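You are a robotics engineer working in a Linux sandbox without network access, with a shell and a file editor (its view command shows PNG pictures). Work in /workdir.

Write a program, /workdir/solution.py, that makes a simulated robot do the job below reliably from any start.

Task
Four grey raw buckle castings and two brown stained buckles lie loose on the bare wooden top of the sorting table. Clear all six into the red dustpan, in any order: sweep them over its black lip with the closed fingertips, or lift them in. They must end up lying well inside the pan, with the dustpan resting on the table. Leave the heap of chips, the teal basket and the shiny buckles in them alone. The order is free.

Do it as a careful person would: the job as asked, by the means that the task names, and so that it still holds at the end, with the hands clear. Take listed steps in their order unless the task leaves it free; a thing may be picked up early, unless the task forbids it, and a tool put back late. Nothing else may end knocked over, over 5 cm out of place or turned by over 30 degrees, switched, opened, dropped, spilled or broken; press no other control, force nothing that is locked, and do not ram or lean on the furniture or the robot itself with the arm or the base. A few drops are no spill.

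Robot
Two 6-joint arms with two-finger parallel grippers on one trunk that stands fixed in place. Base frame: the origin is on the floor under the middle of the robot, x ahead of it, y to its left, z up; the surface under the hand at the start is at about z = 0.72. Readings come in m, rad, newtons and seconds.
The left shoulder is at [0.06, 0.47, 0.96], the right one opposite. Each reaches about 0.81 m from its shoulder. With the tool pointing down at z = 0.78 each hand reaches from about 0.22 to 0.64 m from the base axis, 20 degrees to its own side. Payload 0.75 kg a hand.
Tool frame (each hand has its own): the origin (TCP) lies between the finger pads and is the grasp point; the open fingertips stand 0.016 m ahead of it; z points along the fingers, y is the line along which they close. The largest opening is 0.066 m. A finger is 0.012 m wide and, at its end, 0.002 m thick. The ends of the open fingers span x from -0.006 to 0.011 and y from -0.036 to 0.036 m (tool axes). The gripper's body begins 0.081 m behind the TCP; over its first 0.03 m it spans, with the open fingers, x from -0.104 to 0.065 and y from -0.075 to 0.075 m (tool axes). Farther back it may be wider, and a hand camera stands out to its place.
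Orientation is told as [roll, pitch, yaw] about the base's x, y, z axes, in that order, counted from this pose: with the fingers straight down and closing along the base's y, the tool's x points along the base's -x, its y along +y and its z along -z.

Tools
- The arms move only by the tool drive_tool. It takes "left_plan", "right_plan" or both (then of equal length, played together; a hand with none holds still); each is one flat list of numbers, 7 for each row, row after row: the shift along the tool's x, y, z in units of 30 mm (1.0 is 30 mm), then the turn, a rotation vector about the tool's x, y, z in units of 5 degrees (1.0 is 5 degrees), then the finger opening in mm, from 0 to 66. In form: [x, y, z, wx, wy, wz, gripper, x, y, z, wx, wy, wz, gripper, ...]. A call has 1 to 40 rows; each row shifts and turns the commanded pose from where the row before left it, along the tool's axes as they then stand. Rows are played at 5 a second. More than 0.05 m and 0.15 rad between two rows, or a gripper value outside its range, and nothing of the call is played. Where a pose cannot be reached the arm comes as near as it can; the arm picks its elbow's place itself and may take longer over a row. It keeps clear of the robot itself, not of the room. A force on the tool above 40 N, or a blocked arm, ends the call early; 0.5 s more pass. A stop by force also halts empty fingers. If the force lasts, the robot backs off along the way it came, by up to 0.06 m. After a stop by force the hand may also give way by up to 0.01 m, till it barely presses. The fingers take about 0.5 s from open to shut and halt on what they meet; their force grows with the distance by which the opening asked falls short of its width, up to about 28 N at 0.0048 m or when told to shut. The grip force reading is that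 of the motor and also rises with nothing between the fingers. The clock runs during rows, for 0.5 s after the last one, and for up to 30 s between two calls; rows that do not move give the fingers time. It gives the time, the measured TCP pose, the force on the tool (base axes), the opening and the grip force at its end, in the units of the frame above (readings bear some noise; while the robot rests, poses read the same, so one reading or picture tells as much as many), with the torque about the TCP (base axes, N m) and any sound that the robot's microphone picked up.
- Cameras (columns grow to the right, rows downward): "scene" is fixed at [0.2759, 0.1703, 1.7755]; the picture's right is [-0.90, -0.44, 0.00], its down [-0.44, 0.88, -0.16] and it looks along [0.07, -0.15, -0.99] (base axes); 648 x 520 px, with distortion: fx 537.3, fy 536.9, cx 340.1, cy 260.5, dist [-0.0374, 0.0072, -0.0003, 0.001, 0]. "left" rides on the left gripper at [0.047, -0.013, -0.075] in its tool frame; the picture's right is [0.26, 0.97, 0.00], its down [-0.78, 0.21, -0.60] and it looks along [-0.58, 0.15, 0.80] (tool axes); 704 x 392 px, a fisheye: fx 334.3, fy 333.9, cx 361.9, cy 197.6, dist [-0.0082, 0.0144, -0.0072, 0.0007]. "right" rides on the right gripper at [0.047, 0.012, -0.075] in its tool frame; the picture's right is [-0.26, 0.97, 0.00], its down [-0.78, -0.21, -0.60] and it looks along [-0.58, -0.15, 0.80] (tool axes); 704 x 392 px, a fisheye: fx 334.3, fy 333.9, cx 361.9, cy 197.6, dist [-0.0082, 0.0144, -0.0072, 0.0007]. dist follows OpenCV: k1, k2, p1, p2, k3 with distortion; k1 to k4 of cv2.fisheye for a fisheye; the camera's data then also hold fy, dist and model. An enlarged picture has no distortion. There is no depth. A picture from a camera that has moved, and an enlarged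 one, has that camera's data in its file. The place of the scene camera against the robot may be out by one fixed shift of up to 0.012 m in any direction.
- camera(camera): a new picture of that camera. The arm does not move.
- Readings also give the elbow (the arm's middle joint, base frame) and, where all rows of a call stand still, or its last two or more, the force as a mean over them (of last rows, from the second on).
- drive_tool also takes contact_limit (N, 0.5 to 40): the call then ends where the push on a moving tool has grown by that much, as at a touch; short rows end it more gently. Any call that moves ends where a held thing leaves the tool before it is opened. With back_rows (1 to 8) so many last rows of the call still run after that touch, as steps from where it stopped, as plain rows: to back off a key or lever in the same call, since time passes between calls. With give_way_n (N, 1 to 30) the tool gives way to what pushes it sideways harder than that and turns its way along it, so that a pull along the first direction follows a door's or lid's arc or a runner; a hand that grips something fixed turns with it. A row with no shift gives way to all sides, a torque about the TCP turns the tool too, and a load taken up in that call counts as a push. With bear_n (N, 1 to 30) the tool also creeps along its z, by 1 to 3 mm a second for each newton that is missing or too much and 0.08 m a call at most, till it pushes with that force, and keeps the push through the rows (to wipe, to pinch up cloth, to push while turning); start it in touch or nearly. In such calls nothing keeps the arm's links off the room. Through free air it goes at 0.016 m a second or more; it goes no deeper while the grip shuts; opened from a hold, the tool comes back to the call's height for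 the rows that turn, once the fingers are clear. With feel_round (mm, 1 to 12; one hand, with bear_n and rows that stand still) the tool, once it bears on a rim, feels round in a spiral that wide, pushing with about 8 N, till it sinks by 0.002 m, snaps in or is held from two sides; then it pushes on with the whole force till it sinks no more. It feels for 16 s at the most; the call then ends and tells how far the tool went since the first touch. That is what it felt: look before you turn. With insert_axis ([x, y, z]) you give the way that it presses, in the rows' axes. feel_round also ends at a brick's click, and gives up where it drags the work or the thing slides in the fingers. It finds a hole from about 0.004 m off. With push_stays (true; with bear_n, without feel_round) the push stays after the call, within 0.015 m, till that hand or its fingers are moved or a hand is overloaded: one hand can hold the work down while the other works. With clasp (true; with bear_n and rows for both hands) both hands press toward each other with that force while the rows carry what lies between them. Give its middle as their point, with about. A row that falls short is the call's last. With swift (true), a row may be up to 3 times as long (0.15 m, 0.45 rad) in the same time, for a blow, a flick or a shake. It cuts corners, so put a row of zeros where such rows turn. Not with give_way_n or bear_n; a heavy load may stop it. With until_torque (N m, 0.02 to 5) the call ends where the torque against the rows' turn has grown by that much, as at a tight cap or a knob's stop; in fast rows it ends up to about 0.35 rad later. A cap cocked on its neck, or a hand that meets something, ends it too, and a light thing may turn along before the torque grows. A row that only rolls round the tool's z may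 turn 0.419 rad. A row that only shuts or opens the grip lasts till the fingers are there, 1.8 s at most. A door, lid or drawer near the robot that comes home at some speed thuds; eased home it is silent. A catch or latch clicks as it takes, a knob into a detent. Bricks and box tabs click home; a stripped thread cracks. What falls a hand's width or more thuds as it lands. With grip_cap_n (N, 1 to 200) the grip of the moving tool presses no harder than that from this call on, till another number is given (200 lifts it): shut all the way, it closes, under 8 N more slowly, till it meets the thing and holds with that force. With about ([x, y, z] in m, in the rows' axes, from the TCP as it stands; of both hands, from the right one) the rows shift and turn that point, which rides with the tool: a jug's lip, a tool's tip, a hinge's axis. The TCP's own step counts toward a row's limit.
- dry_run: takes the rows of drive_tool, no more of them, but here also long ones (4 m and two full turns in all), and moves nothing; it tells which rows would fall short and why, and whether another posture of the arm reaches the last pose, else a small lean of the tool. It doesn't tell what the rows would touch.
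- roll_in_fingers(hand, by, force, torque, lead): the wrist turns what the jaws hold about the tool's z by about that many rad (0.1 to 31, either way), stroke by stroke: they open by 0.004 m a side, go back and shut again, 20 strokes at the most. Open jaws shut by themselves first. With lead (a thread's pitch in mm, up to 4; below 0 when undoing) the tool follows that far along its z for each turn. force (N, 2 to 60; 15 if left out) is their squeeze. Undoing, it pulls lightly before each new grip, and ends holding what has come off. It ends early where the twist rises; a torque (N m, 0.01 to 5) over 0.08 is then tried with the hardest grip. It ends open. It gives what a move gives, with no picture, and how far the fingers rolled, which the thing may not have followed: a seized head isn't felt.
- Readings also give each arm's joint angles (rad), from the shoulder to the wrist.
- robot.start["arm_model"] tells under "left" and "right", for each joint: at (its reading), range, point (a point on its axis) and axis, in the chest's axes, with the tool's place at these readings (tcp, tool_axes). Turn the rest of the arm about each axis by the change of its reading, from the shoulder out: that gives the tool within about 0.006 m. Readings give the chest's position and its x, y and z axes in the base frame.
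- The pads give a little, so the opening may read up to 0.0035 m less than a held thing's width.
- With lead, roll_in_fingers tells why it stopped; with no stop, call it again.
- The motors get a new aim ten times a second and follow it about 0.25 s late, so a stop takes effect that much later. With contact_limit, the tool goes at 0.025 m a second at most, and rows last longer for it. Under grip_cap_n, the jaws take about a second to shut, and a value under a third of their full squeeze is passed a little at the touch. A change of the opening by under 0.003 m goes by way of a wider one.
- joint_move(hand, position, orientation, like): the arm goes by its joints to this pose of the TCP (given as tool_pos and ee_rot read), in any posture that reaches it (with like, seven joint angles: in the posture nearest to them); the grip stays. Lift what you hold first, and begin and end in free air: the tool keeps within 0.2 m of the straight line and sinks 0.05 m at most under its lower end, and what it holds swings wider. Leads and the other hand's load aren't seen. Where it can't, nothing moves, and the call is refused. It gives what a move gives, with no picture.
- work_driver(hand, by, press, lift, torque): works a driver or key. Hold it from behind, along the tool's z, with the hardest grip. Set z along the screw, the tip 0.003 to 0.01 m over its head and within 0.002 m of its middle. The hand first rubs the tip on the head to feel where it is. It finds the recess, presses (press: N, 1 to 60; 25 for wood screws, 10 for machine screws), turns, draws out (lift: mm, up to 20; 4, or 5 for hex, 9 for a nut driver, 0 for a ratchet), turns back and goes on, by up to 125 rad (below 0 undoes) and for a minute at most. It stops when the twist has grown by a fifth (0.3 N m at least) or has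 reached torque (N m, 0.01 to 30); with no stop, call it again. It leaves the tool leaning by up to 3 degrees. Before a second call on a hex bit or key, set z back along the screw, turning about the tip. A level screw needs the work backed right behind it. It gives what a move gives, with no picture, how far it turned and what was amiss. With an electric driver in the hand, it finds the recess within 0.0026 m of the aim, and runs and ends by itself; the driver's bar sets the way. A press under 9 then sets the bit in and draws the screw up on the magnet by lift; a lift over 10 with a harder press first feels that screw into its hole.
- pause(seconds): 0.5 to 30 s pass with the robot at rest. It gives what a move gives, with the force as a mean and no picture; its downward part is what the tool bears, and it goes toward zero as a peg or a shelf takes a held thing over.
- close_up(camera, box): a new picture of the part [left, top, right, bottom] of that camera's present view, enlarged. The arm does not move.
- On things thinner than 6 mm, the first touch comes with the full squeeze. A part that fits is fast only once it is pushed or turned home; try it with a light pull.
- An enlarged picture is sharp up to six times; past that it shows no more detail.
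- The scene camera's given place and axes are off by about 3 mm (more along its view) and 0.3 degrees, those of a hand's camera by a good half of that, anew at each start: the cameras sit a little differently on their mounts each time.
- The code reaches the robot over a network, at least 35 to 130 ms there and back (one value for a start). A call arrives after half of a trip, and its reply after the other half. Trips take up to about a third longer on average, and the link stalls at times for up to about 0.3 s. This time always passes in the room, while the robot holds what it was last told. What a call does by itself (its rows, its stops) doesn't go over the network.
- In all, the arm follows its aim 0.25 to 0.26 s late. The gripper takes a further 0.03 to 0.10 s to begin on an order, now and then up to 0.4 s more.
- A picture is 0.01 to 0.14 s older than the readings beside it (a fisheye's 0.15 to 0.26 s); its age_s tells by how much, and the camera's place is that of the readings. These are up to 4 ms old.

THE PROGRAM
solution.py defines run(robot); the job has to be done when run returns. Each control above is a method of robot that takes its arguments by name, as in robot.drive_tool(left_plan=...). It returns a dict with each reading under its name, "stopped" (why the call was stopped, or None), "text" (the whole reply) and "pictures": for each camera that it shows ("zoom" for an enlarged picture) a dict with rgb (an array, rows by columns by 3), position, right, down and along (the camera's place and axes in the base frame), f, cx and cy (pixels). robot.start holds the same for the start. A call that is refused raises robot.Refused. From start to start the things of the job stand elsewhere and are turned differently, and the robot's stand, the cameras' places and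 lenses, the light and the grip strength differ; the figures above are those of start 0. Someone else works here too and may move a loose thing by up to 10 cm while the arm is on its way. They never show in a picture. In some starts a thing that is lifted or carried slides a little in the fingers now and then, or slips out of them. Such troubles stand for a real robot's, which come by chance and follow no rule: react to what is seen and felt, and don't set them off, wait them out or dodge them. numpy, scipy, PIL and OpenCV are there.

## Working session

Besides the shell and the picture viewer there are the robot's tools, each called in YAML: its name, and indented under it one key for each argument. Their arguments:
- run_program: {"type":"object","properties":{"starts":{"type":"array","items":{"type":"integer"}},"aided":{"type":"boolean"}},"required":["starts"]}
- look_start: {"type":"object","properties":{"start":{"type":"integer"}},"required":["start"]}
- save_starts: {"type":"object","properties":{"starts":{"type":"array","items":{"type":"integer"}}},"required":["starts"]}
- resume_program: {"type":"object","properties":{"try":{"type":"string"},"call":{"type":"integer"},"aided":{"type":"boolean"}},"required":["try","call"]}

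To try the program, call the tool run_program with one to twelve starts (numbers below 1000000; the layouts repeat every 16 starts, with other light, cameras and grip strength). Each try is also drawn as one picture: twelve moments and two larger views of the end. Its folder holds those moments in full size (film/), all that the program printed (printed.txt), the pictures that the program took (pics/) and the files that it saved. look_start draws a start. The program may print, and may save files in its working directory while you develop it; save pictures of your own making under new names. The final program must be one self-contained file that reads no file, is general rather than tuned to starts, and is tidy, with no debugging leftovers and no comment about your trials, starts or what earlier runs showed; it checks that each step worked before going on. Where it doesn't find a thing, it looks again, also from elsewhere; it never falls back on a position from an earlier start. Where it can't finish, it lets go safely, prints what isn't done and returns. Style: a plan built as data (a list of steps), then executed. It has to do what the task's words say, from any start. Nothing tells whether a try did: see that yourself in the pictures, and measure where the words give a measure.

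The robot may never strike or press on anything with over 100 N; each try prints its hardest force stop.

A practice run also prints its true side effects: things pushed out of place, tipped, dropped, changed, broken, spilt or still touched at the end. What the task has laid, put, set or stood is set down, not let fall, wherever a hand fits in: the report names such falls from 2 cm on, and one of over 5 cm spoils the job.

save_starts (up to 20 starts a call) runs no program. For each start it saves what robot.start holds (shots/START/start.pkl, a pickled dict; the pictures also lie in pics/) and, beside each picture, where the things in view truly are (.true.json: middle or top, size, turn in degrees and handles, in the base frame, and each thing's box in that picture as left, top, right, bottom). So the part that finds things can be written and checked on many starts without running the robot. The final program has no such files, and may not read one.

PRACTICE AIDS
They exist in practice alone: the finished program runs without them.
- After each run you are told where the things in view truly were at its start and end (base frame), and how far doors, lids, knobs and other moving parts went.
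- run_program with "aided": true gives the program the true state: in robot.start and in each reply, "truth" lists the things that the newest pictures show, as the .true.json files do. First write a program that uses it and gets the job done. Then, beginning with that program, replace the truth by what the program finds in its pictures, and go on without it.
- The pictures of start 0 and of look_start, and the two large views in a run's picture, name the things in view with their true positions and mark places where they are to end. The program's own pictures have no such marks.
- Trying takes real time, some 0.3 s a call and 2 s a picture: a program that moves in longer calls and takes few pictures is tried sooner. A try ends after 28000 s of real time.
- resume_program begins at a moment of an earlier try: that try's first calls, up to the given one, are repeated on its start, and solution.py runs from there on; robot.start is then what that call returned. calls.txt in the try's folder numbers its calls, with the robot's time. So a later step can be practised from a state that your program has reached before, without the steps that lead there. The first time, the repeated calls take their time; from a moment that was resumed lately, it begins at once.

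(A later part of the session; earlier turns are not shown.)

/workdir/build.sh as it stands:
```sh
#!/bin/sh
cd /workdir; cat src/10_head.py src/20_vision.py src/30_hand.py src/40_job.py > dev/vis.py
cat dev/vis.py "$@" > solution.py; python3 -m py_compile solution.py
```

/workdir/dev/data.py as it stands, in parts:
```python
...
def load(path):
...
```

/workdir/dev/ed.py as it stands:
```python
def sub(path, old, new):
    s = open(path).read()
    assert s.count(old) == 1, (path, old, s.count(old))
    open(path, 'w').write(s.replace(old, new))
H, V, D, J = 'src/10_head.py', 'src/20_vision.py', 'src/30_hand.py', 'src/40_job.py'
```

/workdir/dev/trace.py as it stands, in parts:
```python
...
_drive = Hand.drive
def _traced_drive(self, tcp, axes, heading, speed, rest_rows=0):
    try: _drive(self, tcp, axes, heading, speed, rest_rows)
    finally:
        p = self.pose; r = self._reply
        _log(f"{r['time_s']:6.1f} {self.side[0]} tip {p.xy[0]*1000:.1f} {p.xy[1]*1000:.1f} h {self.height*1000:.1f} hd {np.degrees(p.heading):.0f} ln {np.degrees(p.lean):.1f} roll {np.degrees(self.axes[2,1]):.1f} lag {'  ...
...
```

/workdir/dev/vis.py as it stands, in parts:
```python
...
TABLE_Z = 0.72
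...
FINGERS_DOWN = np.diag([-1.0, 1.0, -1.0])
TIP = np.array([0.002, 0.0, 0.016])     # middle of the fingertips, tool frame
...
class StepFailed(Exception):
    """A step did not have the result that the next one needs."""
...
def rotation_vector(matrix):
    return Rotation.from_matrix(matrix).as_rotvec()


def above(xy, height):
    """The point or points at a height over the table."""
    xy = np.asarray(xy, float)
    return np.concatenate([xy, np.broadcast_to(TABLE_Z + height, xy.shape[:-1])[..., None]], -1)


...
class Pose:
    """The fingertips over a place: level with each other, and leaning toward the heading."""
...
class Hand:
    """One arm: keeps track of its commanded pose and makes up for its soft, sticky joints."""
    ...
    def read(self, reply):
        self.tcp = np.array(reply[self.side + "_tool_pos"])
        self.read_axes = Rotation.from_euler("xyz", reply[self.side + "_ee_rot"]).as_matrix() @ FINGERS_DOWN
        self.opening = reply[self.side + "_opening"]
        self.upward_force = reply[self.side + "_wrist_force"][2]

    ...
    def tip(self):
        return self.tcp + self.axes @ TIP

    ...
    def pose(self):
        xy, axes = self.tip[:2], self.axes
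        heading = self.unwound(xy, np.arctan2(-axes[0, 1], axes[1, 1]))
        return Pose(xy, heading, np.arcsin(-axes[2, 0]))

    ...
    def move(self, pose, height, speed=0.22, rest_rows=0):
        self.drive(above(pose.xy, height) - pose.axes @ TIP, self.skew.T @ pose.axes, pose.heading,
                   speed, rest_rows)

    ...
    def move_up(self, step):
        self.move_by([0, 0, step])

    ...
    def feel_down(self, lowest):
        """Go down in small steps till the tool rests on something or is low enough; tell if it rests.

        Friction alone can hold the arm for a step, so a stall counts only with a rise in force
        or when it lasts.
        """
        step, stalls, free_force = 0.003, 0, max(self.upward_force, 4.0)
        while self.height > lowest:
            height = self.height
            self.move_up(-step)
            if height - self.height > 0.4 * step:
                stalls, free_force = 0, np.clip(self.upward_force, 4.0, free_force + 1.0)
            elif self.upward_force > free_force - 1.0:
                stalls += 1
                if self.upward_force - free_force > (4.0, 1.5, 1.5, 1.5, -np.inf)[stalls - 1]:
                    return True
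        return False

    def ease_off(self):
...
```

run_program:
  starts: [46,48,50,53,55]

```text
start 46: the program ran to its end; ended at 420 s after 398 calls; force stops 0; side effects: none; picture: runs/012_start46/film.png
truly, at the start (base frame, m): raw buckle casting middle [0.493, 0.341, 0.722], turned -128.0 degrees; dustpan middle [0.38, -0.008, 0.752], turned 90.0 degrees; raw buckle casting middle [0.34, 0.365, 0.722], turned -37.0 degrees; raw buckle casting middle [0.599, 0.244, 0.722], turned 88.0 degrees; raw buckle casting middle [0.414, 0.222, 0.722], turned -110.0 degrees; stained buckle middle [0.44, -0.16, 0.722], turned 90.0 degrees; stained buckle middle [0.32, -0.16, 0.722], turned 90.0 degrees
truly, at the end (base frame, m): raw buckle casting middle [0.392, 0.047, 0.726], turned -148.0 degrees; dustpan middle [0.378, -0.007, 0.752], turned 85.0 degrees; raw buckle casting middle [0.388, -0.008, 0.726], turned -152.0 degrees; raw buckle casting middle [0.441, 0.055, 0.726], turned 36.0 degrees; raw buckle casting middle [0.33, 0.061, 0.726], turned -32.0 degrees; stained buckle middle [0.324, 0.005, 0.725], turned 145.0 degrees; stained buckle middle [0.434, -0.011, 0.725], turned -42.0 degrees
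drop at [-0.022  0.034]
carry: dropped on purpose
drop at [0.201 0.025]
carry: dropped on purpose
drop at [ 0.208 -0.058]
carry: dropped on purpose
drop at [0.173 0.053]
carry: dropped on purpose
Done: all six pieces lie well inside the dustpan.

start 48: the program ran to its end; ended at 481 s after 447 calls; force stops 0; side effects: none; picture: runs/012_start48/film.png
truly, at the start (base frame, m): raw buckle casting middle [0.452, 0.216, 0.722], turned -165.0 degrees; dustpan middle [0.38, -0.008, 0.752], turned 90.0 degrees; raw buckle casting middle [0.499, 0.342, 0.722], turned 61.0 degrees; raw buckle casting middle [0.596, 0.158, 0.722], turned -80.0 degrees; raw buckle casting middle [0.636, 0.265, 0.722], turned -53.0 degrees; stained buckle middle [0.44, -0.16, 0.722], turned 90.0 degrees; stained buckle middle [0.32, -0.16, 0.722], turned 90.0 degrees; sample tray middle [0.69, -0.2, 0.747], turned -180.0 degrees
truly, at the end (base frame, m): raw buckle casting middle [0.392, -0.002, 0.726], turned -18.0 degrees; dustpan middle [0.443, -0.068, 0.752], turned 90.0 degrees; raw buckle casting middle [0.5, -0.003, 0.726], turned 40.0 degrees; raw buckle casting middle [0.451, -0.009, 0.726], turned -144.0 degrees; raw buckle casting middle [0.45, -0.068, 0.726], turned -148.0 degrees; stained buckle middle [0.501, -0.066, 0.725], turned 134.0 degrees; stained buckle middle [0.374, -0.066, 0.725], turned -44.0 degrees
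approach: the pan is in the way
drop at [0.183 0.038]
carry: dropped on purpose
drop at [ 0.218 -0.022]
carry: dropped on purpose
drop at [ 0.211 -0.039]
carry: dropped on purpose
drop at [0.002 0.069]
carry: dropped on purpose
Done: all six pieces lie well inside the dustpan.

start 50: the program did not end by itself; ended at 28266 s after 33641 calls; force stops 1, the hardest at 52 N; side effects: none; picture: runs/012_start50/film.png
truly, at the start (base frame, m): raw buckle casting middle [0.437, 0.204, 0.722], turned 99.0 degrees; dustpan middle [0.38, -0.058, 0.752], turned 90.0 degrees; raw buckle casting middle [0.338, 0.347, 0.722], turned -21.0 degrees; raw buckle casting middle [0.544, 0.195, 0.722], turned 31.0 degrees; raw buckle casting middle [0.454, 0.266, 0.722], turned 90.0 degrees; stained buckle middle [0.44, -0.21, 0.722], turned 90.0 degrees; stained buckle middle [0.32, -0.21, 0.722], turned 90.0 degrees
truly, at the end (base frame, m): raw buckle casting middle [0.35, 0.031, 0.726], turned 118.0 degrees; dustpan middle [0.41, -0.029, 0.752], turned 89.0 degrees; raw buckle casting middle [0.408, -0.023, 0.726], turned 31.0 degrees; raw buckle casting middle [0.411, 0.039, 0.726], turned 34.0 degrees; raw buckle casting middle [0.464, 0.035, 0.726], turned 38.0 degrees; stained buckle middle [0.349, -0.014, 0.725], turned 147.0 degrees; stained buckle middle [0.327, -0.133, 0.722], turned 142.0 degrees
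drop at [-0.033  0.051]
carry: dropped on purpose
drop at [0.176 0.021]
carry: dropped on purpose
drop at [ 0.208 -0.053]
carry: dropped on purpose
drop at [0.178 0.029]
carry: dropped on purpose
straddle: the piece is no longer where it was seen
approach: stopped in row 3 (right hand): the force on the tool passed its limit at 52 N (the readings are from after the stop) (hand on the robot's body); the commanded pose is now the measured one
straddle: the fingers did not come down beside the piece
straddle: the fingertips did not come to rest on the surface
straddle: the piece is no longer where it was seen

start 53: the program ran to its end; ended at 347 s after 351 calls; force stops 0; side effects: none; picture: runs/012_start53/film.png
truly, at the start (base frame, m): raw buckle casting middle [0.481, 0.316, 0.722], turned -71.0 degrees; dustpan middle [0.38, -0.058, 0.752], turned 90.0 degrees; raw buckle casting middle [0.344, 0.247, 0.722], turned -39.0 degrees; raw buckle casting middle [0.613, 0.224, 0.722], turned 31.0 degrees; raw buckle casting middle [0.459, 0.17, 0.722], turned 172.0 degrees; stained buckle middle [0.44, -0.21, 0.722], turned 90.0 degrees; stained buckle middle [0.32, -0.21, 0.722], turned 90.0 degrees
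truly, at the end (base frame, m): raw buckle casting middle [0.379, 0.01, 0.726], turned -147.0 degrees; dustpan middle [0.374, -0.059, 0.752], turned 92.0 degrees; raw buckle casting middle [0.317, 0.01, 0.726], turned 27.0 degrees; raw buckle casting middle [0.386, -0.039, 0.726], turned 31.0 degrees; raw buckle casting middle [0.43, 0.002, 0.726], turned -54.0 degrees; stained buckle middle [0.432, -0.047, 0.725], turned 141.0 degrees; stained buckle middle [0.334, -0.064, 0.725], turned 173.0 degrees
drop at [0.001 0.046]
carry: dropped on purpose
drop at [ 0.19  -0.014]
carry: dropped on purpose
drop at [ 0.168 -0.036]
carry: dropped on purpose
drop at [ 0.168 -0.044]
carry: dropped on purpose
Done: all six pieces lie well inside the dustpan.

start 55: the program ran to its end; ended at 617 s after 542 calls; force stops 1, the hardest at 40 N; side effects: none; picture: runs/012_start55/film.png
truly, at the start (base frame, m): raw buckle casting middle [0.354, 0.333, 0.722], turned 117.0 degrees; dustpan middle [0.38, -0.008, 0.752], turned 90.0 degrees; raw buckle casting middle [0.468, 0.345, 0.722], turned 94.0 degrees; raw buckle casting middle [0.65, 0.24, 0.722], turned -162.0 degrees; raw buckle casting middle [0.585, 0.173, 0.722], turned -164.0 degrees; stained buckle middle [0.44, -0.16, 0.722], turned 90.0 degrees; stained buckle middle [0.32, -0.16, 0.722], turned 90.0 degrees
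truly, at the end (base frame, m): raw buckle casting middle [0.346, -0.043, 0.726], turned 85.0 degrees; dustpan middle [0.413, -0.094, 0.752], turned 102.0 degrees; raw buckle casting middle [0.396, -0.032, 0.726], turned 44.0 degrees; raw buckle casting middle [0.41, -0.097, 0.726], turned -137.0 degrees; raw buckle casting middle [0.451, -0.02, 0.726], turned -132.0 degrees; stained buckle middle [0.356, -0.096, 0.725], turned 157.0 degrees; stained buckle middle [0.463, -0.07, 0.725], turned 151.0 degrees
approach: the pan is in the way
straddle: stopped in row 1 (left hand): the force on the tool passed its limit at 40 N (the readings are from after the stop); the commanded pose is now the measured one
drop at [ 0.184 -0.04 ]
carry: dropped on purpose
drop at [ 0.2   -0.022]
carry: stopped in row 2 (left hand): the held thing left the tool; the commanded pose is now the measured one
drop at [0.2   0.011]
carry: dropped on purpose
drop at [-0.036  0.054]
carry: dropped on purpose
Done: all six pieces lie well inside the dustpan.
```

```bash
cd /workdir; ls runs/012_start50; wc -l runs/012_start50/calls.txt; awk '{print $4}' runs/012_start50/calls.txt | uniq -c | tail -30; tail -3 runs/012_start50/calls.txt; ls runs/012_start50/pics | wc -l; ls runs/012_start50/pics | tail -12
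```

```text
calls.txt
film
film.png
pics
printed.txt
solution.py
33641 runs/012_start50/calls.txt
     17 drive_tool
      1 camera
      4 drive_tool
      1 camera
      9 close_up
      2 drive_tool
      1 camera
      1 drive_tool
      2 camera
      2 drive_tool
      1 camera
      8 drive_tool
      1 camera
      9 close_up
      2 drive_tool
      1 camera
      1 drive_tool
      2 camera
      2 drive_tool
      1 camera
      3 drive_tool
      1 camera
      9 close_up
      2 drive_tool
      1 camera
      1 drive_tool
      2 camera
      2 drive_tool
      1 camera
  33118 drive_tool
33639 28263.8 s drive_tool
33640 28264.6 s drive_tool
33641 28265.5 s drive_tool
426
539_zoom.json
539_zoom.png
540_zoom.json
540_zoom.png
543_right.json
543_right.png
545_right.json
545_right.png
546_scene.json
546_scene.png
549_right.json
549_right.png
```

View /workdir/runs/012_start50/film.png

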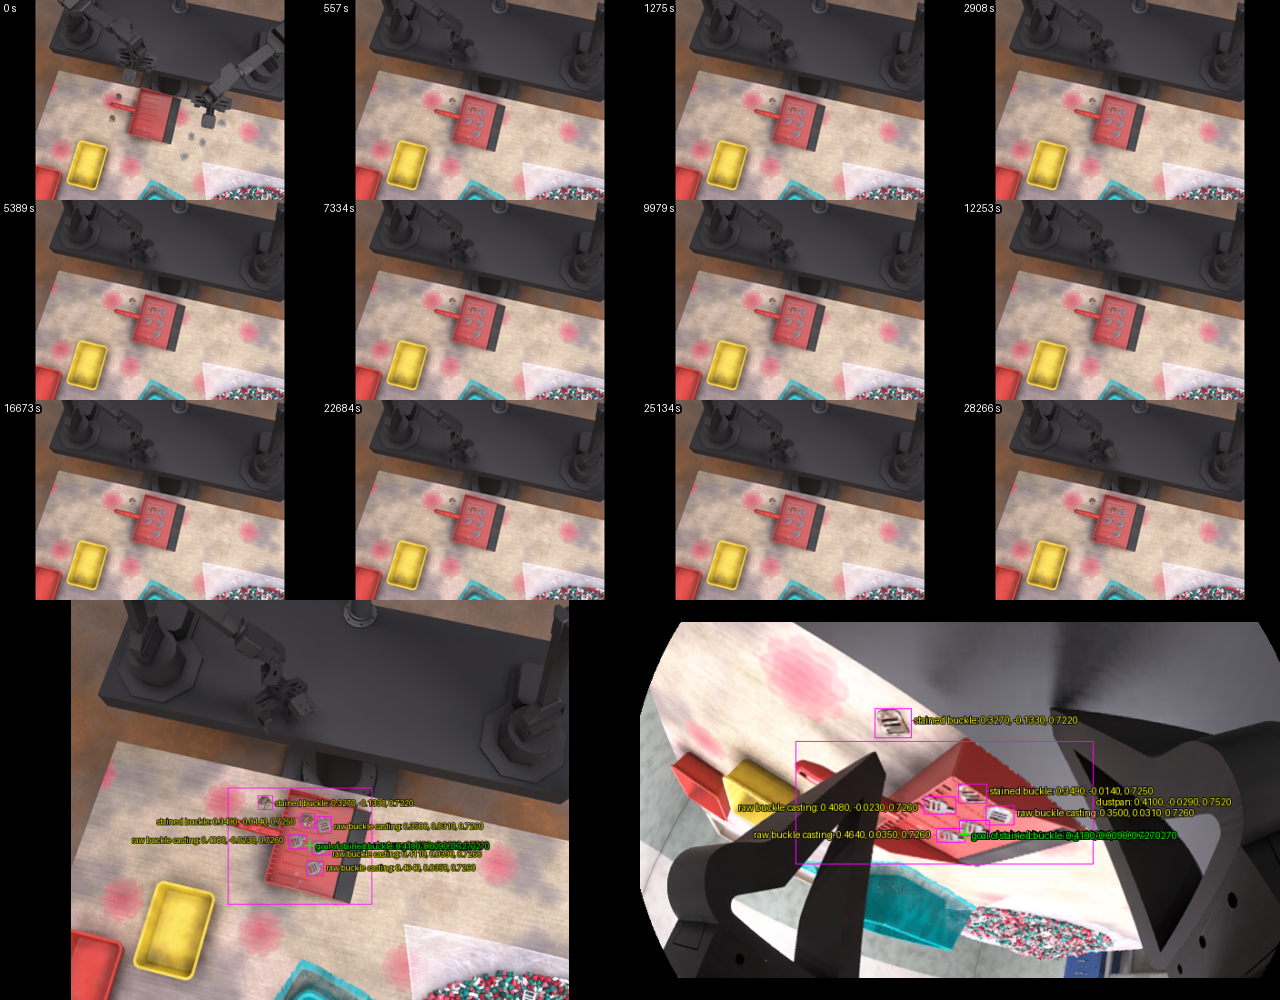

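```bash
cd /workdir && python3 - <<'E'
import json, glob, numpy as np, sys
from scipy.spatial.transform import Rotation
st = json.load(open('start0/pics/000_right.json'))
# camera axes in tool frame
C = np.array([[-0.26,0.97,0],[-0.78,-0.21,-0.60],[-0.58,-0.15,0.80]]).T
C = Rotation.from_matrix(C).as_matrix()
for f in sorted(glob.glob('runs/012_start50/pics/*_right.json'))[-26:]:
    d = json.load(open(f))
    A = np.array([d['right'], d['down'], d['along']]).T
    T = A @ C.T
    tcp = np.array(d['position']) - T @ [0.047,0.012,-0.075]
    print(f[-14:-11], 'tcp', (tcp*1000).round(0), 'heading', round(np.degrees(np.arctan2(-T[0,1], T[1,1]))), 'lean', round(np.degrees(np.arcsin(-T[2,0]))), 'roll', round(np.degrees(T[2,1])))
E
grep -n "while " src/*.py; sed -n '425,552p' runs/012_start50/calls.txt | awk '$4!="close_up"{printf "%s:%s:%s ", $1,$2,substr($4,1,1)}'; echo; grep -B14 -A6 "^!! straddle: stopped" runs/012_start55/trace.txt | cut -c1-200
```

```text
032 tcp [ 322. -220.  737.] heading -4 lean -4 roll -1
056 tcp [ 432. -252.  826.] heading -2 lean -3 roll 1
058 tcp [ 431. -218.  819.] heading -2 lean -4 roll 1
062 tcp [ 443. -214.  761.] heading -3 lean -3 roll 2
070 tcp [ 440. -218.  737.] heading -3 lean -4 roll 1
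206 tcp [ 264. -158.  829.] heading 49 lean 27 roll 4
209 tcp [ 290. -179.  821.] heading 49 lean 28 roll 4
213 tcp [ 314. -166.  763.] heading 47 lean 26 roll 2
220 tcp [ 326. -150.  742.] heading 48 lean 29 roll 2
409 tcp [ 204. -179.  854.] heading 43 lean 12 roll -7
411 tcp [ 325. -149.  853.] heading 43 lean 12 roll -6
415 tcp [ 343. -132.  796.] heading 46 lean 11 roll -7
433 tcp [ 359. -136.  743.] heading 46 lean 11 roll -6
437 tcp [ 345. -137.  798.] heading 45 lean 11 roll -6
455 tcp [ 360. -130.  744.] heading 46 lean 11 roll -6
458 tcp [ 346. -137.  797.] heading 46 lean 10 roll -6
477 tcp [ 362. -130.  744.] heading 46 lean 11 roll -6
494 tcp [ 221. -170.  845.] heading 81 lean 6 roll -16
496 tcp [ 233. -186.  838.] heading 81 lean 5 roll -16
500 tcp [ 243. -183.  820.] heading 81 lean 6 roll -16
521 tcp [ 209. -186.  853.] heading 75 lean 7 roll -16
523 tcp [ 283. -110.  850.] heading 74 lean 8 roll -16
527 tcp [ 300. -100.  812.] heading 76 lean 8 roll -17
543 tcp [ 167. -128.  859.] heading 49 lean 15 roll -14
545 tcp [ 167. -127.  859.] heading 49 lean 15 roll -14
549 tcp [ 167. -126.  860.] heading 49 lean 15 roll -14
src/20_vision.py:182:    while fits.max() > 0.85 * least_score:
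src/30_hand.py:163:        while self.height > lowest:
425:446.8:d 426:447.6:d 427:448.4:d 428:449.3:d 429:450.1:d 430:450.2:c 431:452.1:d 432:453.7:d 433:453.8:c 434:454.8:d 435:455.6:d 436:456.5:d 437:457.3:d 438:458.1:d 439:459.0:d 440:459.8:d 441:460.6:d 442:461.6:d 443:462.4:d 444:463.2:d 445:464.1:d 446:464.9:d 447:465.8:d 448:466.6:d 449:467.4:d 450:468.3:d 451:468.4:c 452:470.2:d 453:472.2:d 454:473.7:d 455:475.7:d 456:475.8:c 466:484.1:d 467:485.1:d 468:485.2:c 469:486.3:d 470:486.4:c 471:487.2:c 472:488.6:d 473:489.7:d 474:489.8:c 475:490.8:d 476:491.6:d 477:492.5:d 478:493.3:d 479:495.3:d 480:496.6:d 481:497.4:d 482:498.4:d 483:498.5:c 493:505.1:d 494:505.9:d 495:506.0:c 496:508.5:d 497:508.6:c 498:509.3:c 499:511.0:d 500:512.7:d 501:512.9:c 502:515.6:d 503:517.5:d 504:518.9:d 505:519.0:c 515:526.5:d 516:527.3:d 517:527.5:c 518:528.3:d 519:528.4:c 520:529.4:c 521:531.1:d 522:532.0:d 523:532.1:c 524:533.1:d 525:534.0:d 526:534.8:d 527:535.6:d 528:536.5:d 529:537.3:d 530:538.1:d 531:539.0:d 532:539.8:d 533:540.6:d 534:541.5:d 535:542.3:d 536:543.2:d 537:544.0:d 538:544.8:d 539:545.7:d 540:546.5:d 541:547.3:d 542:548.2:d 543:549.0:d 544:549.8:d 545:550.7:d 546:551.5:d 547:552.4:d 548:553.2:d 549:554.0:d 550:554.9:d 551:555.7:d 552:556.6:d 
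  61.5 l tip 605.3 282.6 h 88.1 hd -72 ln 28.4 roll 0.2 lag 3.4 -3.8 3.0 F [6.8, -1.7, 5.7] op 65.9 
  63.1 l tip 636.6 295.4 h 81.5 hd -72 ln 28.3 roll -0.3 lag 1.6 -2.0 1.4 F [-27.7, 2.5, 2.3] op 65.9 
   skew [-0.22 -1.5   0.87]
   pieces 649.5 244.2 -164d s=0.78
   pan [ 0.4171 -0.0916] 89.8
-- straddle 
  66.0 l tip 645.3 266.3 h 41.6 hd -74 ln 27.8 roll -0.4 lag 1.5 1.6 1.6 F [-27.1, 6.2, 5.0] op 54.1 
  67.4 l tip 646.3 251.6 h 22.4 hd -75 ln 28.1 roll -0.3 lag 0.7 0.9 2.4 F [-28.1, 7.0, 7.0] op 51.5 
   pieces 649.6 245.3 -164d s=0.75
  68.9 l tip 648.8 243.7 h 11.0 hd -75 ln 28.2 roll -0.3 lag 0.0 -0.7 0.9 F [-28.9, 7.1, 6.7] op 51.5 
  69.7 l tip 653.0 244.0 h 10.2 hd -74 ln 28.4 roll 0.8 lag 3.2 -1.9 7.1 F [5.7, -2.2, 3.7] op 51.5 
  70.6 l tip 651.8 244.5 h 5.3 hd -74 ln 28.3 roll 0.7 lag 2.1 -1.4 5.2 F [-3.4, 0.7, 5.0] op 51.5 
  71.4 l tip 651.5 245.0 h 3.0 hd -74 ln 28.2 roll 0.5 lag 1.8 -1.0 5.9 F [-20.8, 4.9, 9.4] op 52.0 
  72.7 l tip 652.6 244.4 h 2.9 hd -74 ln 28.5 roll 0.6 lag 2.9 -1.5 8.8 F [2.4, -1.1, -0.3] op 51.8 stopped in row 1 (left hand): the force on the tool passed its limit at 40 N (the readings are from 
!! straddle: stopped in row 1 (left hand): the force on the tool passed its limit at 40 N (the readings are from after the stop); the commanded pose is now the measured one
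-- put_back 
  74.7 l tip 652.5 244.4 h 2.9 hd -74 ln 28.5 roll 0.5 lag -0.1 0.0 0.0 F [2.2, 0.2, 0.4] op 51.8 
-- release 
  76.8 l tip 647.9 245.8 h 108.5 hd -74 ln 27.7 roll -1.0 lag -4.3 1.3 -19.4 F [6.1, -1.5, -7.2] op 51.8 
-- park 
  77.6 l tip 648.2 245.8 h 110.4 hd -74 ln 27.7 roll -0.9 lag -4.0 1.3 -17.6 F [5.4, -1.6, -6.2] op 51.8 
```

```bash
cd /workdir && python3 - <<'E'
import sys; sys.path.insert(0,'dev')
from ed import *
sub(D, '''        while self.height > lowest:
            height = self.height
            self.move_up(-step)
''', '''        for _ in range(int(max(0.0, self.height - lowest) / step) + 12):
            height = self.height
            if height <= lowest:
                return False
            self.move_up(-step)
''')
sub(D, '''                    return True
        return False
''', '''                    return True
        raise StepFailed("the hand does not go down")
''')
s = open('dev/trace.py').read()
s = s.replace('''def _traced_drive(self, tcp, axes, heading, speed, rest_rows=0):
''', '''_N = [0]
def _traced_drive(self, tcp, axes, heading, speed, rest_rows=0):
    _N[0] += 1
    if _N[0] > 700: raise SystemExit('watchdog')
''')
open('dev/trace.py','w').write(s)
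E
cat > dev/probe3.py <<'E'

def run(robot):
    np.set_printoptions(precision=3, suppress=True, linewidth=200)
    hand = Hand(robot, 'right')
    like = robot.start['right_joint angles']
    print('keys', list(robot.start))
    def jm(xy, h):
        r = robot.joint_move(hand='right', position=[*xy, TABLE_Z + h], orientation=[0, 0, 0], like=like)
        hand.read(r); print('JM', r['time_s'], hand.tcp, r['right_ee_rot'], r['right_joint angles'], r['stopped'])
        hand.aim_tcp, hand.aim_axes, hand.aim_heading = np.array([*xy, TABLE_Z + h]), FINGERS_DOWN, 0.0
        return r
    r = jm((0.25, -0.64), 0.296); print(r['text'][:400])
    def dry(pose, h):
        tcp = above(pose.xy, h) - pose.axes @ TIP
        row = [*((tcp - hand.aim_tcp) @ hand.aim_axes / 0.03), *(rotation_vector(hand.aim_axes.T @ pose.axes) / np.radians(5)), 66]
        return robot.dry_run(right_plan=[float(v) for v in row])
    jm((0.36, -0.2), 0.2)
    texts = {}
    for y, h, lean, hds in ((-0.15, 0.0, 0, (0, 45, 90, 120, 150, 175, -45, -80)), (-0.15, 0.08, 0, (0, 90, 120, 150, 175)), (-0.15, 0.0, 28, (0, 49, 90, 140)), (-0.3, 0.0, 0, (0, 90, 150))):
        for hd in hds:
            out = []
            for x in (0.38, 0.35, 0.32, 0.29, 0.26, 0.23):
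                t = dry(Pose(np.array([x, y]), np.radians(hd), np.radians(lean)), h)['text']
                key = __import__('re').sub(r'[-0-9.]+', '#', t)[:150]
                texts.setdefault(key, (len(texts), t))
                out.append(texts[key][0])
            print('y', y, 'h', h, 'lean', lean, 'hd', hd, out)
    for k, t in texts.values(): print(k, t[:420])
    plain = robot.drive_tool
    def loud(**k):
        r = plain(**k); print('DRIVE', r['stopped'], '|', r['text'][:330].replace('\n', ' / ')); return r
    robot.drive_tool = loud
    for xy in ((0.5, -0.2), (0.70, -0.2), (0.5, -0.2)):
        hand.move(Pose(np.array(xy)), 0.2); print(xy, hand.tip, np.degrees([hand.pose.heading, hand.pose.lean]))
    jm((0.25, -0.64), 0.296)
    hand.move(Pose(np.array((0.4, -0.25))), 0.15); print(hand.tip, np.degrees([hand.pose.heading, hand.pose.lean]))
E
./build.sh dev/probe3.py
```

```text
(no output)
```

run_program:
  starts: [50]

```text
start 50: the program ran to its end; ended at 30 s after 127 calls; force stops 0; side effects: none; picture: runs/013_start50/film.png
truly, at the start (base frame, m): raw buckle casting middle [0.437, 0.204, 0.722], turned 99.0 degrees; dustpan middle [0.38, -0.058, 0.752], turned 90.0 degrees; raw buckle casting middle [0.338, 0.347, 0.722], turned -21.0 degrees; raw buckle casting middle [0.544, 0.195, 0.722], turned 31.0 degrees; raw buckle casting middle [0.454, 0.266, 0.722], turned 90.0 degrees; stained buckle middle [0.44, -0.21, 0.722], turned 90.0 degrees; stained buckle middle [0.32, -0.21, 0.722], turned 90.0 degrees
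truly, at the end (base frame, m): raw buckle casting middle [0.437, 0.204, 0.722], turned 99.0 degrees; dustpan middle [0.38, -0.058, 0.752], turned 90.0 degrees; raw buckle casting middle [0.338, 0.347, 0.722], turned -21.0 degrees; raw buckle casting middle [0.544, 0.195, 0.722], turned 31.0 degrees; raw buckle casting middle [0.454, 0.266, 0.722], turned 90.0 degrees; stained buckle middle [0.44, -0.21, 0.722], turned 90.0 degrees; stained buckle middle [0.32, -0.21, 0.722], turned 90.0 degrees; sample tray middle [0.69, -0.25, 0.747], turned -180.0 degrees
0, 0, 0, 1]
y -0.3 h 0.0 lean 0 hd 150 [0, 0, 0, 0, 1, 1]
0 every row is in reach
1 right hand would fall short: row 1 (row 1: the arm would meet the robot's body; short by 0.02 m and 0.0 rad; no clear posture reaches the last pose from here; it does with the tool turned by [-0.192, 0.192, 0.0] rad about the base axes)
2 right hand would fall short: row 1 (row 1: the arm can't take that pose from this posture; short by 0.007 m and 0.035 rad; another posture of the arm reaches the last pose)
3 right hand would fall short: row 1 (row 1: the arm can't take that pose from this posture; short by 0.027 m and 0.122 rad; no clear posture reaches the last pose from here; it does with the tool turned by [-0.035, 0.244, 0.087] rad about the base axes)
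DRIVE None | time_s: 21.8 / left_tool_pos: [0.3494, 0.2301, 1.0116] / left_ee_rot: [0.003, 0.009, 0.002] / left_wrist_force: [1.9, -1.7, 1.5] / left_ft_torque: [0.05, 0.05, 0.0] / left_opening: 0.0662 / left_gripper_force: 0.0 / left_joint angles: [0.691, 0.072, 0.0, 1.646, 0.003, 1.435, 0.691] / left_elbow: [0.1219, 0.418, 1.2558] / right_tool_pos: [0.4973, 
(0.5, -0.2) [ 0.495 -0.201  0.912] [ 0.009 -0.974]
DRIVE None | time_s: 23.1 / left_tool_pos: [0.3494, 0.2301, 1.0116] / left_ee_rot: [0.003, 0.009, 0.002] / left_wrist_force: [0.7, -1.4, 0.7] / left_ft_torque: [0.08, 0.06, 0.01] / left_opening: 0.0662 / left_gripper_force: 0.0 / left_joint angles: [0.691, 0.072, 0.0, 1.646, 0.003, 1.435, 0.691] / left_elbow: [0.1219, 0.418, 1.2558] / right_tool_pos: [0.5731,
(0.7, -0.2) [ 0.571 -0.199  0.916] [ 0.115 -0.115]
DRIVE None | time_s: 25.2 / left_tool_pos: [0.3494, 0.2301, 1.0115] / left_ee_rot: [0.003, 0.009, 0.002] / left_wrist_force: [1.9, -2.0, 0.9] / left_ft_torque: [0.07, 0.06, 0.03] / left_opening: 0.0662 / left_gripper_force: 0.1 / left_joint angles: [0.691, 0.072, 0.0, 1.646, 0.003, 1.435, 0.691] / left_elbow: [0.1219, 0.418, 1.2558] / right_tool_pos: [0.374, 
(0.5, -0.2) [ 0.371 -0.202  0.904] [ 0.223 -1.833]
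JM 27.6 [ 0.254 -0.641  1.011] [0.01, 0.012, 0.002] [-0.723, -0.307, 0.0, 2.058, -0.002, 1.407, -0.726] None
DRIVE None | time_s: 30.4 / left_tool_pos: [0.3493, 0.2302, 1.0115] / left_ee_rot: [0.003, 0.009, 0.002] / left_wrist_force: [1.2, -1.5, 0.7] / left_ft_torque: [0.05, 0.01, 0.01] / left_opening: 0.0662 / left_gripper_force: 0.0 / left_joint angles: [0.691, 0.072, 0.0, 1.646, 0.003, 1.435, 0.691] / left_elbow: [0.1214, 0.4211, 1.2552] / right_tool_pos: [0.3972
[ 0.395 -0.255  0.864] [ 0.241 -0.974]
```

```bash
cd /workdir && grep -v "^DRIVE" runs/013_start50/printed.txt | head -62 | cut -c1-330 | grep -v -E "^(left_|right_|time_s|chest)"; grep -B8 -A8 "approach  \[ 0.4407" runs/008_start40/trace.txt | cut -c1-150 | tail -9;  sed -n 247,272p runs/008_start40/trace.txt | cut -c1-130
```

```text
keys ['stopped', 'text', 'time_s', 'left_tool_pos', 'left_ee_rot', 'left_wrist_force', 'left_ft_torque', 'left_opening', 'left_gripper_force', 'left_joint angles', 'left_elbow', 'right_tool_pos', 'right_ee_rot', 'right_wrist_force', 'right_ft_torque', 'right_opening', 'right_gripper_force', 'right_joint angles', 'right_elbow', '
JM 2.8 [ 0.252 -0.64   1.012] [0.016, 0.019, 0.002] [-0.724, -0.309, 0.0, 2.056, 0.0, 1.419, -0.726] None
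JM 5.3 [ 0.356 -0.205  0.915] [-0.018, 0.017, 0.004] [0.73, 0.239, 0.0, 1.754, 0.0, 1.173, 0.724] None
y -0.15 h 0.0 lean 0 hd 0 [0, 0, 0, 0, 0, 1]
y -0.15 h 0.0 lean 0 hd 45 [0, 0, 0, 0, 0, 1]
y -0.15 h 0.0 lean 0 hd 90 [0, 0, 0, 0, 0, 1]
y -0.15 h 0.0 lean 0 hd 120 [0, 0, 0, 0, 0, 1]
y -0.15 h 0.0 lean 0 hd 150 [0, 0, 0, 0, 1, 1]
y -0.15 h 0.0 lean 0 hd 175 [0, 0, 0, 0, 1, 1]
y -0.15 h 0.0 lean 0 hd -45 [0, 0, 0, 0, 0, 1]
y -0.15 h 0.0 lean 0 hd -80 [0, 0, 0, 0, 0, 1]
y -0.15 h 0.08 lean 0 hd 0 [0, 0, 0, 0, 0, 0]
y -0.15 h 0.08 lean 0 hd 90 [0, 0, 0, 0, 0, 0]
y -0.15 h 0.08 lean 0 hd 120 [0, 0, 0, 0, 0, 0]
y -0.15 h 0.08 lean 0 hd 150 [0, 0, 0, 0, 0, 0]
y -0.15 h 0.08 lean 0 hd 175 [0, 0, 0, 0, 0, 0]
y -0.15 h 0.0 lean 28 hd 0 [0, 0, 0, 0, 1, 1]
y -0.15 h 0.0 lean 28 hd 49 [2, 0, 2, 2, 3, 1]
y -0.15 h 0.0 lean 28 hd 90 [0, 0, 0, 0, 0, 1]
y -0.15 h 0.0 lean 28 hd 140 [0, 0, 0, 0, 0, 0]
y -0.3 h 0.0 lean 0 hd 0 [0, 0, 0, 0, 0, 1]
y -0.3 h 0.0 lean 0 hd 90 [0, 0, 0, 0, 0, 1]
y -0.3 h 0.0 lean 0 hd 150 [0, 0, 0, 0, 1, 1]
0 every row is in reach
1 right hand would fall short: row 1 (row 1: the arm would meet the robot's body; short by 0.02 m and 0.0 rad; no clear posture reaches the last pose from here; it does with the tool turned by [-0.192, 0.192, 0.0] rad about the base axes)
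2 right hand would fall short: row 1 (row 1: the arm can't take that pose from this posture; short by 0.007 m and 0.035 rad; another posture of the arm reaches the last pose)
3 right hand would fall short: row 1 (row 1: the arm can't take that pose from this posture; short by 0.027 m and 0.122 rad; no clear posture reaches the last pose from here; it does with the tool turned by [-0.035, 0.244, 0.087] rad about the base axes)
(0.5, -0.2) [ 0.495 -0.201  0.912] [ 0.009 -0.974]
(0.7, -0.2) [ 0.571 -0.199  0.916] [ 0.115 -0.115]
(0.5, -0.2) [ 0.371 -0.202  0.904] [ 0.223 -1.833]
JM 27.6 [ 0.254 -0.641  1.011] [0.01, 0.012, 0.002] [-0.723, -0.307, 0.0, 2.058, -0.002, 1.407, -0.726] None
[ 0.395 -0.255  0.864] [ 0.241 -0.974]
-- approach  [ 0.4407 -0.2115] hd 169 ln 40 op 0.042 cost 1.50
 203.0 r tip 508.2 -265.1 h 122.9 hd 166 ln 39.5 roll -0.6 lag -1.6 -4.8 3.0 F [-21.5, -6.6, 1.3] op 65.9 
 204.2 r tip 507.8 -263.9 h 88.4 hd 166 ln 39.5 roll -0.8 lag -2.0 -3.7 3.5 F [9.8, 2.8, 2.5] op 65.9 
 204.9 r tip 507.5 -263.4 h 88.0 hd 167 ln 39.5 roll -0.7 lag -9.0 -37.6 8.1 F [-24.0, -7.7, 2.5] op 65.9 
   skew NONE
   pieces 453.4 -216.4 85d s=0.64
   pan [ 0.4159 -0.1192] 98.2
!! approach: the pan is in the way
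-- put_back 
-- approach  [ 0.4566 -0.2163] hd 168 ln 36 op 0.042 cost 1.55
 242.7 r tip 518.0 -267.7 h 123.2 hd 165 ln 35.7 roll -0.6 lag 1.7 -3.6 3.3 F [-17.1, -4.9, 1.5] op 65.9 
 243.9 r tip 520.1 -266.7 h 91.0 hd 165 ln 35.2 roll -0.9 lag 3.7 -2.6 6.1 F [6.3, 1.4, 4.8] op 65.9 
 244.7 r tip 518.7 -265.4 h 88.4 hd 166 ln 35.6 roll -0.8 lag -4.8 -35.6 8.5 F [-21.9, -7.9, 2.3] op 65.9 
   skew NONE
   pieces 452.8 -209.2 89d s=0.68
   pan [ 0.4121 -0.112 ] 98.2
-- straddle 
 247.3 r tip 471.7 -251.0 h 31.3 hd 165 ln 37.0 roll 0.4 lag -9.2 -35.5 -8.8 F [27.2, 8.4, -8.6] op 45.9 
 249.1 r tip 467.7 -232.3 h 22.2 hd 166 ln 34.9 roll -0.5 lag -5.8 -32.7 2.4 F [13.7, 5.0, -1.7] op 42.4 
   pieces 452.3 -214.7 90d s=0.67
 250.3 r tip 450.9 -235.4 h 7.0 hd 167 ln 36.7 roll 0.3 lag -7.0 -32.8 -3.1 F [19.7, 6.4, -6.6] op 42.6 
 251.2 r tip 452.6 -234.5 h 3.4 hd 167 ln 35.8 roll -0.1 lag -6.8 -32.0 0.4 F [4.5, 1.0, -1.4] op 42.6 
 251.9 r tip 452.9 -234.4 h 3.1 hd 167 ln 35.7 roll -0.3 lag -6.5 -31.9 3.2 F [-2.0, -1.4, 1.3] op 42.6 
 252.6 r tip 453.6 -233.9 h 2.6 hd 167 ln 35.6 roll -0.4 lag -5.8 -31.4 5.7 F [-10.5, -5.3, 4.2] op 42.6 
 253.4 r tip 454.2 -233.7 h 2.3 hd 167 ln 35.3 roll -0.5 lag -5.3 -31.2 8.4 F [-16.4, -7.5, 5.5] op 42.6 
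 254.1 r tip 454.6 -233.8 h -0.1 hd 167 ln 35.3 roll -0.5 lag -4.9 -31.3 9.0 F [-20.9, -9.5, 7.5] op 42.6 
 254.8 r tip 454.8 -233.5 h -0.2 hd 167 ln 35.3 roll -0.4 lag -4.7 -31.0 11.9 F [-17.5, -8.6, 10.9] op 43.0 
 255.6 r tip 454.8 -233.6 h -0.2 hd 167 ln 35.4 roll -0.4 lag -4.7 -31.1 4.7 F [0.2, -0.5, 2.3] op 42.7 
   pieces 
!! straddle: the piece is no longer where it was seen
-- put_back 
 257.7 r tip 454.7 -233.7 h -0.1 hd 167 ln 35.4 roll -0.4 lag -4.8 -31.2 4.8 F [-0.1, -1.2, 1.6] op 42.5 
-- release 
 259.7 r tip 449.2 -236.6 h 116.0 hd 168 ln 36.9 roll 0.6 lag -9.9 -33.9 -12.2 F [-1.3, -0.9, -7.8] op 42.5 
-- park 
```

```bash
cd /workdir && python3 - <<'E'
import pickle, json
for s in (0,):
    st=pickle.load(open(f'shots/{s}/start.pkl','rb'))
    for k,v in st['arm_model']['right'].items(): print(k, v)
    print(st['arm_model']['left']['range'])
E
cat > dev/probe4.py <<'E'

def run(robot):
    hand = Hand(robot, 'right')
    plain = robot.drive_tool
    def loud(**k):
        r = plain(**k); print('DRIVE', r['stopped'], [key for key in r if not key.startswith(('left', 'right', 'chest'))], '|', [l for l in r['text'].splitlines() if not l.startswith(('left_', 'right_', 'chest', 'time'))]); return r
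    robot.drive_tool = loud
    for pose, h in ((Pose(np.array((0.45, -0.25))), 0.2), (Pose(np.array((0.585, -0.2))), 0.2), (Pose(np.array((0.45, -0.25))), 0.2), (Pose(np.array((0.30, -0.2)), 0.85, 0.6), 0.15), (Pose(np.array((0.45, -0.25))), 0.2)):
        hand.move(pose, h); print(pose, hand.tip.round(3), np.degrees([hand.pose.heading, hand.pose.lean]).round(1))
E
./build.sh dev/probe4.py
```

```text
at [0.94108, 0.46565, 0.0, 1.04632, 0.00087, 1.64427, 0.93951]
range [[-3.05433, 3.05433], [-1.81514, 1.22173], [0.0, 0.0], [0.03491, 3.10669], [-3.05433, 3.05433], [-1.8326, 2.19911], [-3.05433, 3.05433]]
point [[0.06, -0.47, -0.048], [0.06, -0.47, 0.0], [0.06, -0.47, 0.0], [0.1707, -0.3181, 0.2413], [0.2882, -0.1568, 0.2531], [0.347, -0.0761, 0.259], [0.346, -0.0773, 0.1542]]
axis [[0.0, 0.0, 1.0], [-0.8082, 0.5889, 0.0], [0.0, 0.0, 0.0], [-0.8082, 0.5889, 0.0], [0.5878, 0.8068, 0.0589], [-0.8083, 0.5888, 0.0008], [-0.0093, -0.0114, -0.9999]]
slides [False, False, False, False, False, False, False]
tcp [0.3452, -0.0783, 0.0593]
tool_axes [[-1.0, -0.0009, 0.0085], [-0.001, 0.9999, -0.0113], [-0.0085, -0.0114, -0.9999]]
[[-3.05433, 3.05433], [-1.81514, 1.22173], [0.0, 0.0], [0.03491, 3.10669], [-3.05433, 3.05433], [-1.8326, 2.19911], [-3.05433, 3.05433]]
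```

run_program:
  starts: [50]

```text
start 50: the program ran to its end; ended at 11 s after 5 calls; force stops 0; side effects: none; picture: runs/014_start50/film.png
truly, at the start (base frame, m): raw buckle casting middle [0.437, 0.204, 0.722], turned 99.0 degrees; dustpan middle [0.38, -0.058, 0.752], turned 90.0 degrees; raw buckle casting middle [0.338, 0.347, 0.722], turned -21.0 degrees; raw buckle casting middle [0.544, 0.195, 0.722], turned 31.0 degrees; raw buckle casting middle [0.454, 0.266, 0.722], turned 90.0 degrees; stained buckle middle [0.44, -0.21, 0.722], turned 90.0 degrees; stained buckle middle [0.32, -0.21, 0.722], turned 90.0 degrees
truly, at the end (base frame, m): raw buckle casting middle [0.437, 0.204, 0.722], turned 99.0 degrees; dustpan middle [0.38, -0.058, 0.752], turned 90.0 degrees; raw buckle casting middle [0.338, 0.347, 0.722], turned -21.0 degrees; raw buckle casting middle [0.544, 0.195, 0.722], turned 31.0 degrees; raw buckle casting middle [0.454, 0.266, 0.722], turned 90.0 degrees; stained buckle middle [0.44, -0.21, 0.722], turned 90.0 degrees; stained buckle middle [0.32, -0.21, 0.722], turned 90.0 degrees; sample tray middle [0.69, -0.25, 0.747], turned -180.0 degrees
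DRIVE None ['stopped', 'text', 'time_s', 'pictures'] | ["right joints allow a turn about the tool's z of: [2.443, -3.491]"]
Pose(xy=array([ 0.45, -0.25]), heading=0.0, lean=0.0) [ 0.45  -0.248  0.926] [-0.1  0.1]
DRIVE None ['stopped', 'text', 'time_s', 'pictures'] | ['right hand out of reach, approached as far as the arm can: row 4 (row 4: the arm is stretched; short by 0.013 m and 0.0 rad)', "right joints allow a turn about the tool's z of: [2.443, -3.491]"]
Pose(xy=array([ 0.585, -0.2  ]), heading=0.0, lean=0.0) [ 0.573 -0.202  0.924] [-0.1  0.3]
DRIVE None ['stopped', 'text', 'time_s', 'pictures'] | ["right joints allow a turn about the tool's z of: [2.443, -3.491]"]
Pose(xy=array([ 0.45, -0.25]), heading=0.0, lean=0.0) [ 0.438 -0.255  0.909] [ 0.1 -1.5]
DRIVE None ['stopped', 'text', 'time_s', 'pictures'] | ["right joints allow a turn about the tool's z of: [2.967, -3.142]"]
Pose(xy=array([ 0.3, -0.2]), heading=0.85, lean=0.6) [ 0.29  -0.204  0.867] [48.5 33.9]
DRIVE None ['stopped', 'text', 'time_s', 'pictures'] | ["right joints allow a turn about the tool's z of: [2.443, -3.491]"]
Pose(xy=array([ 0.45, -0.25]), heading=0.0, lean=0.0) [ 0.435 -0.254  0.921] [0.4 0.3]
```

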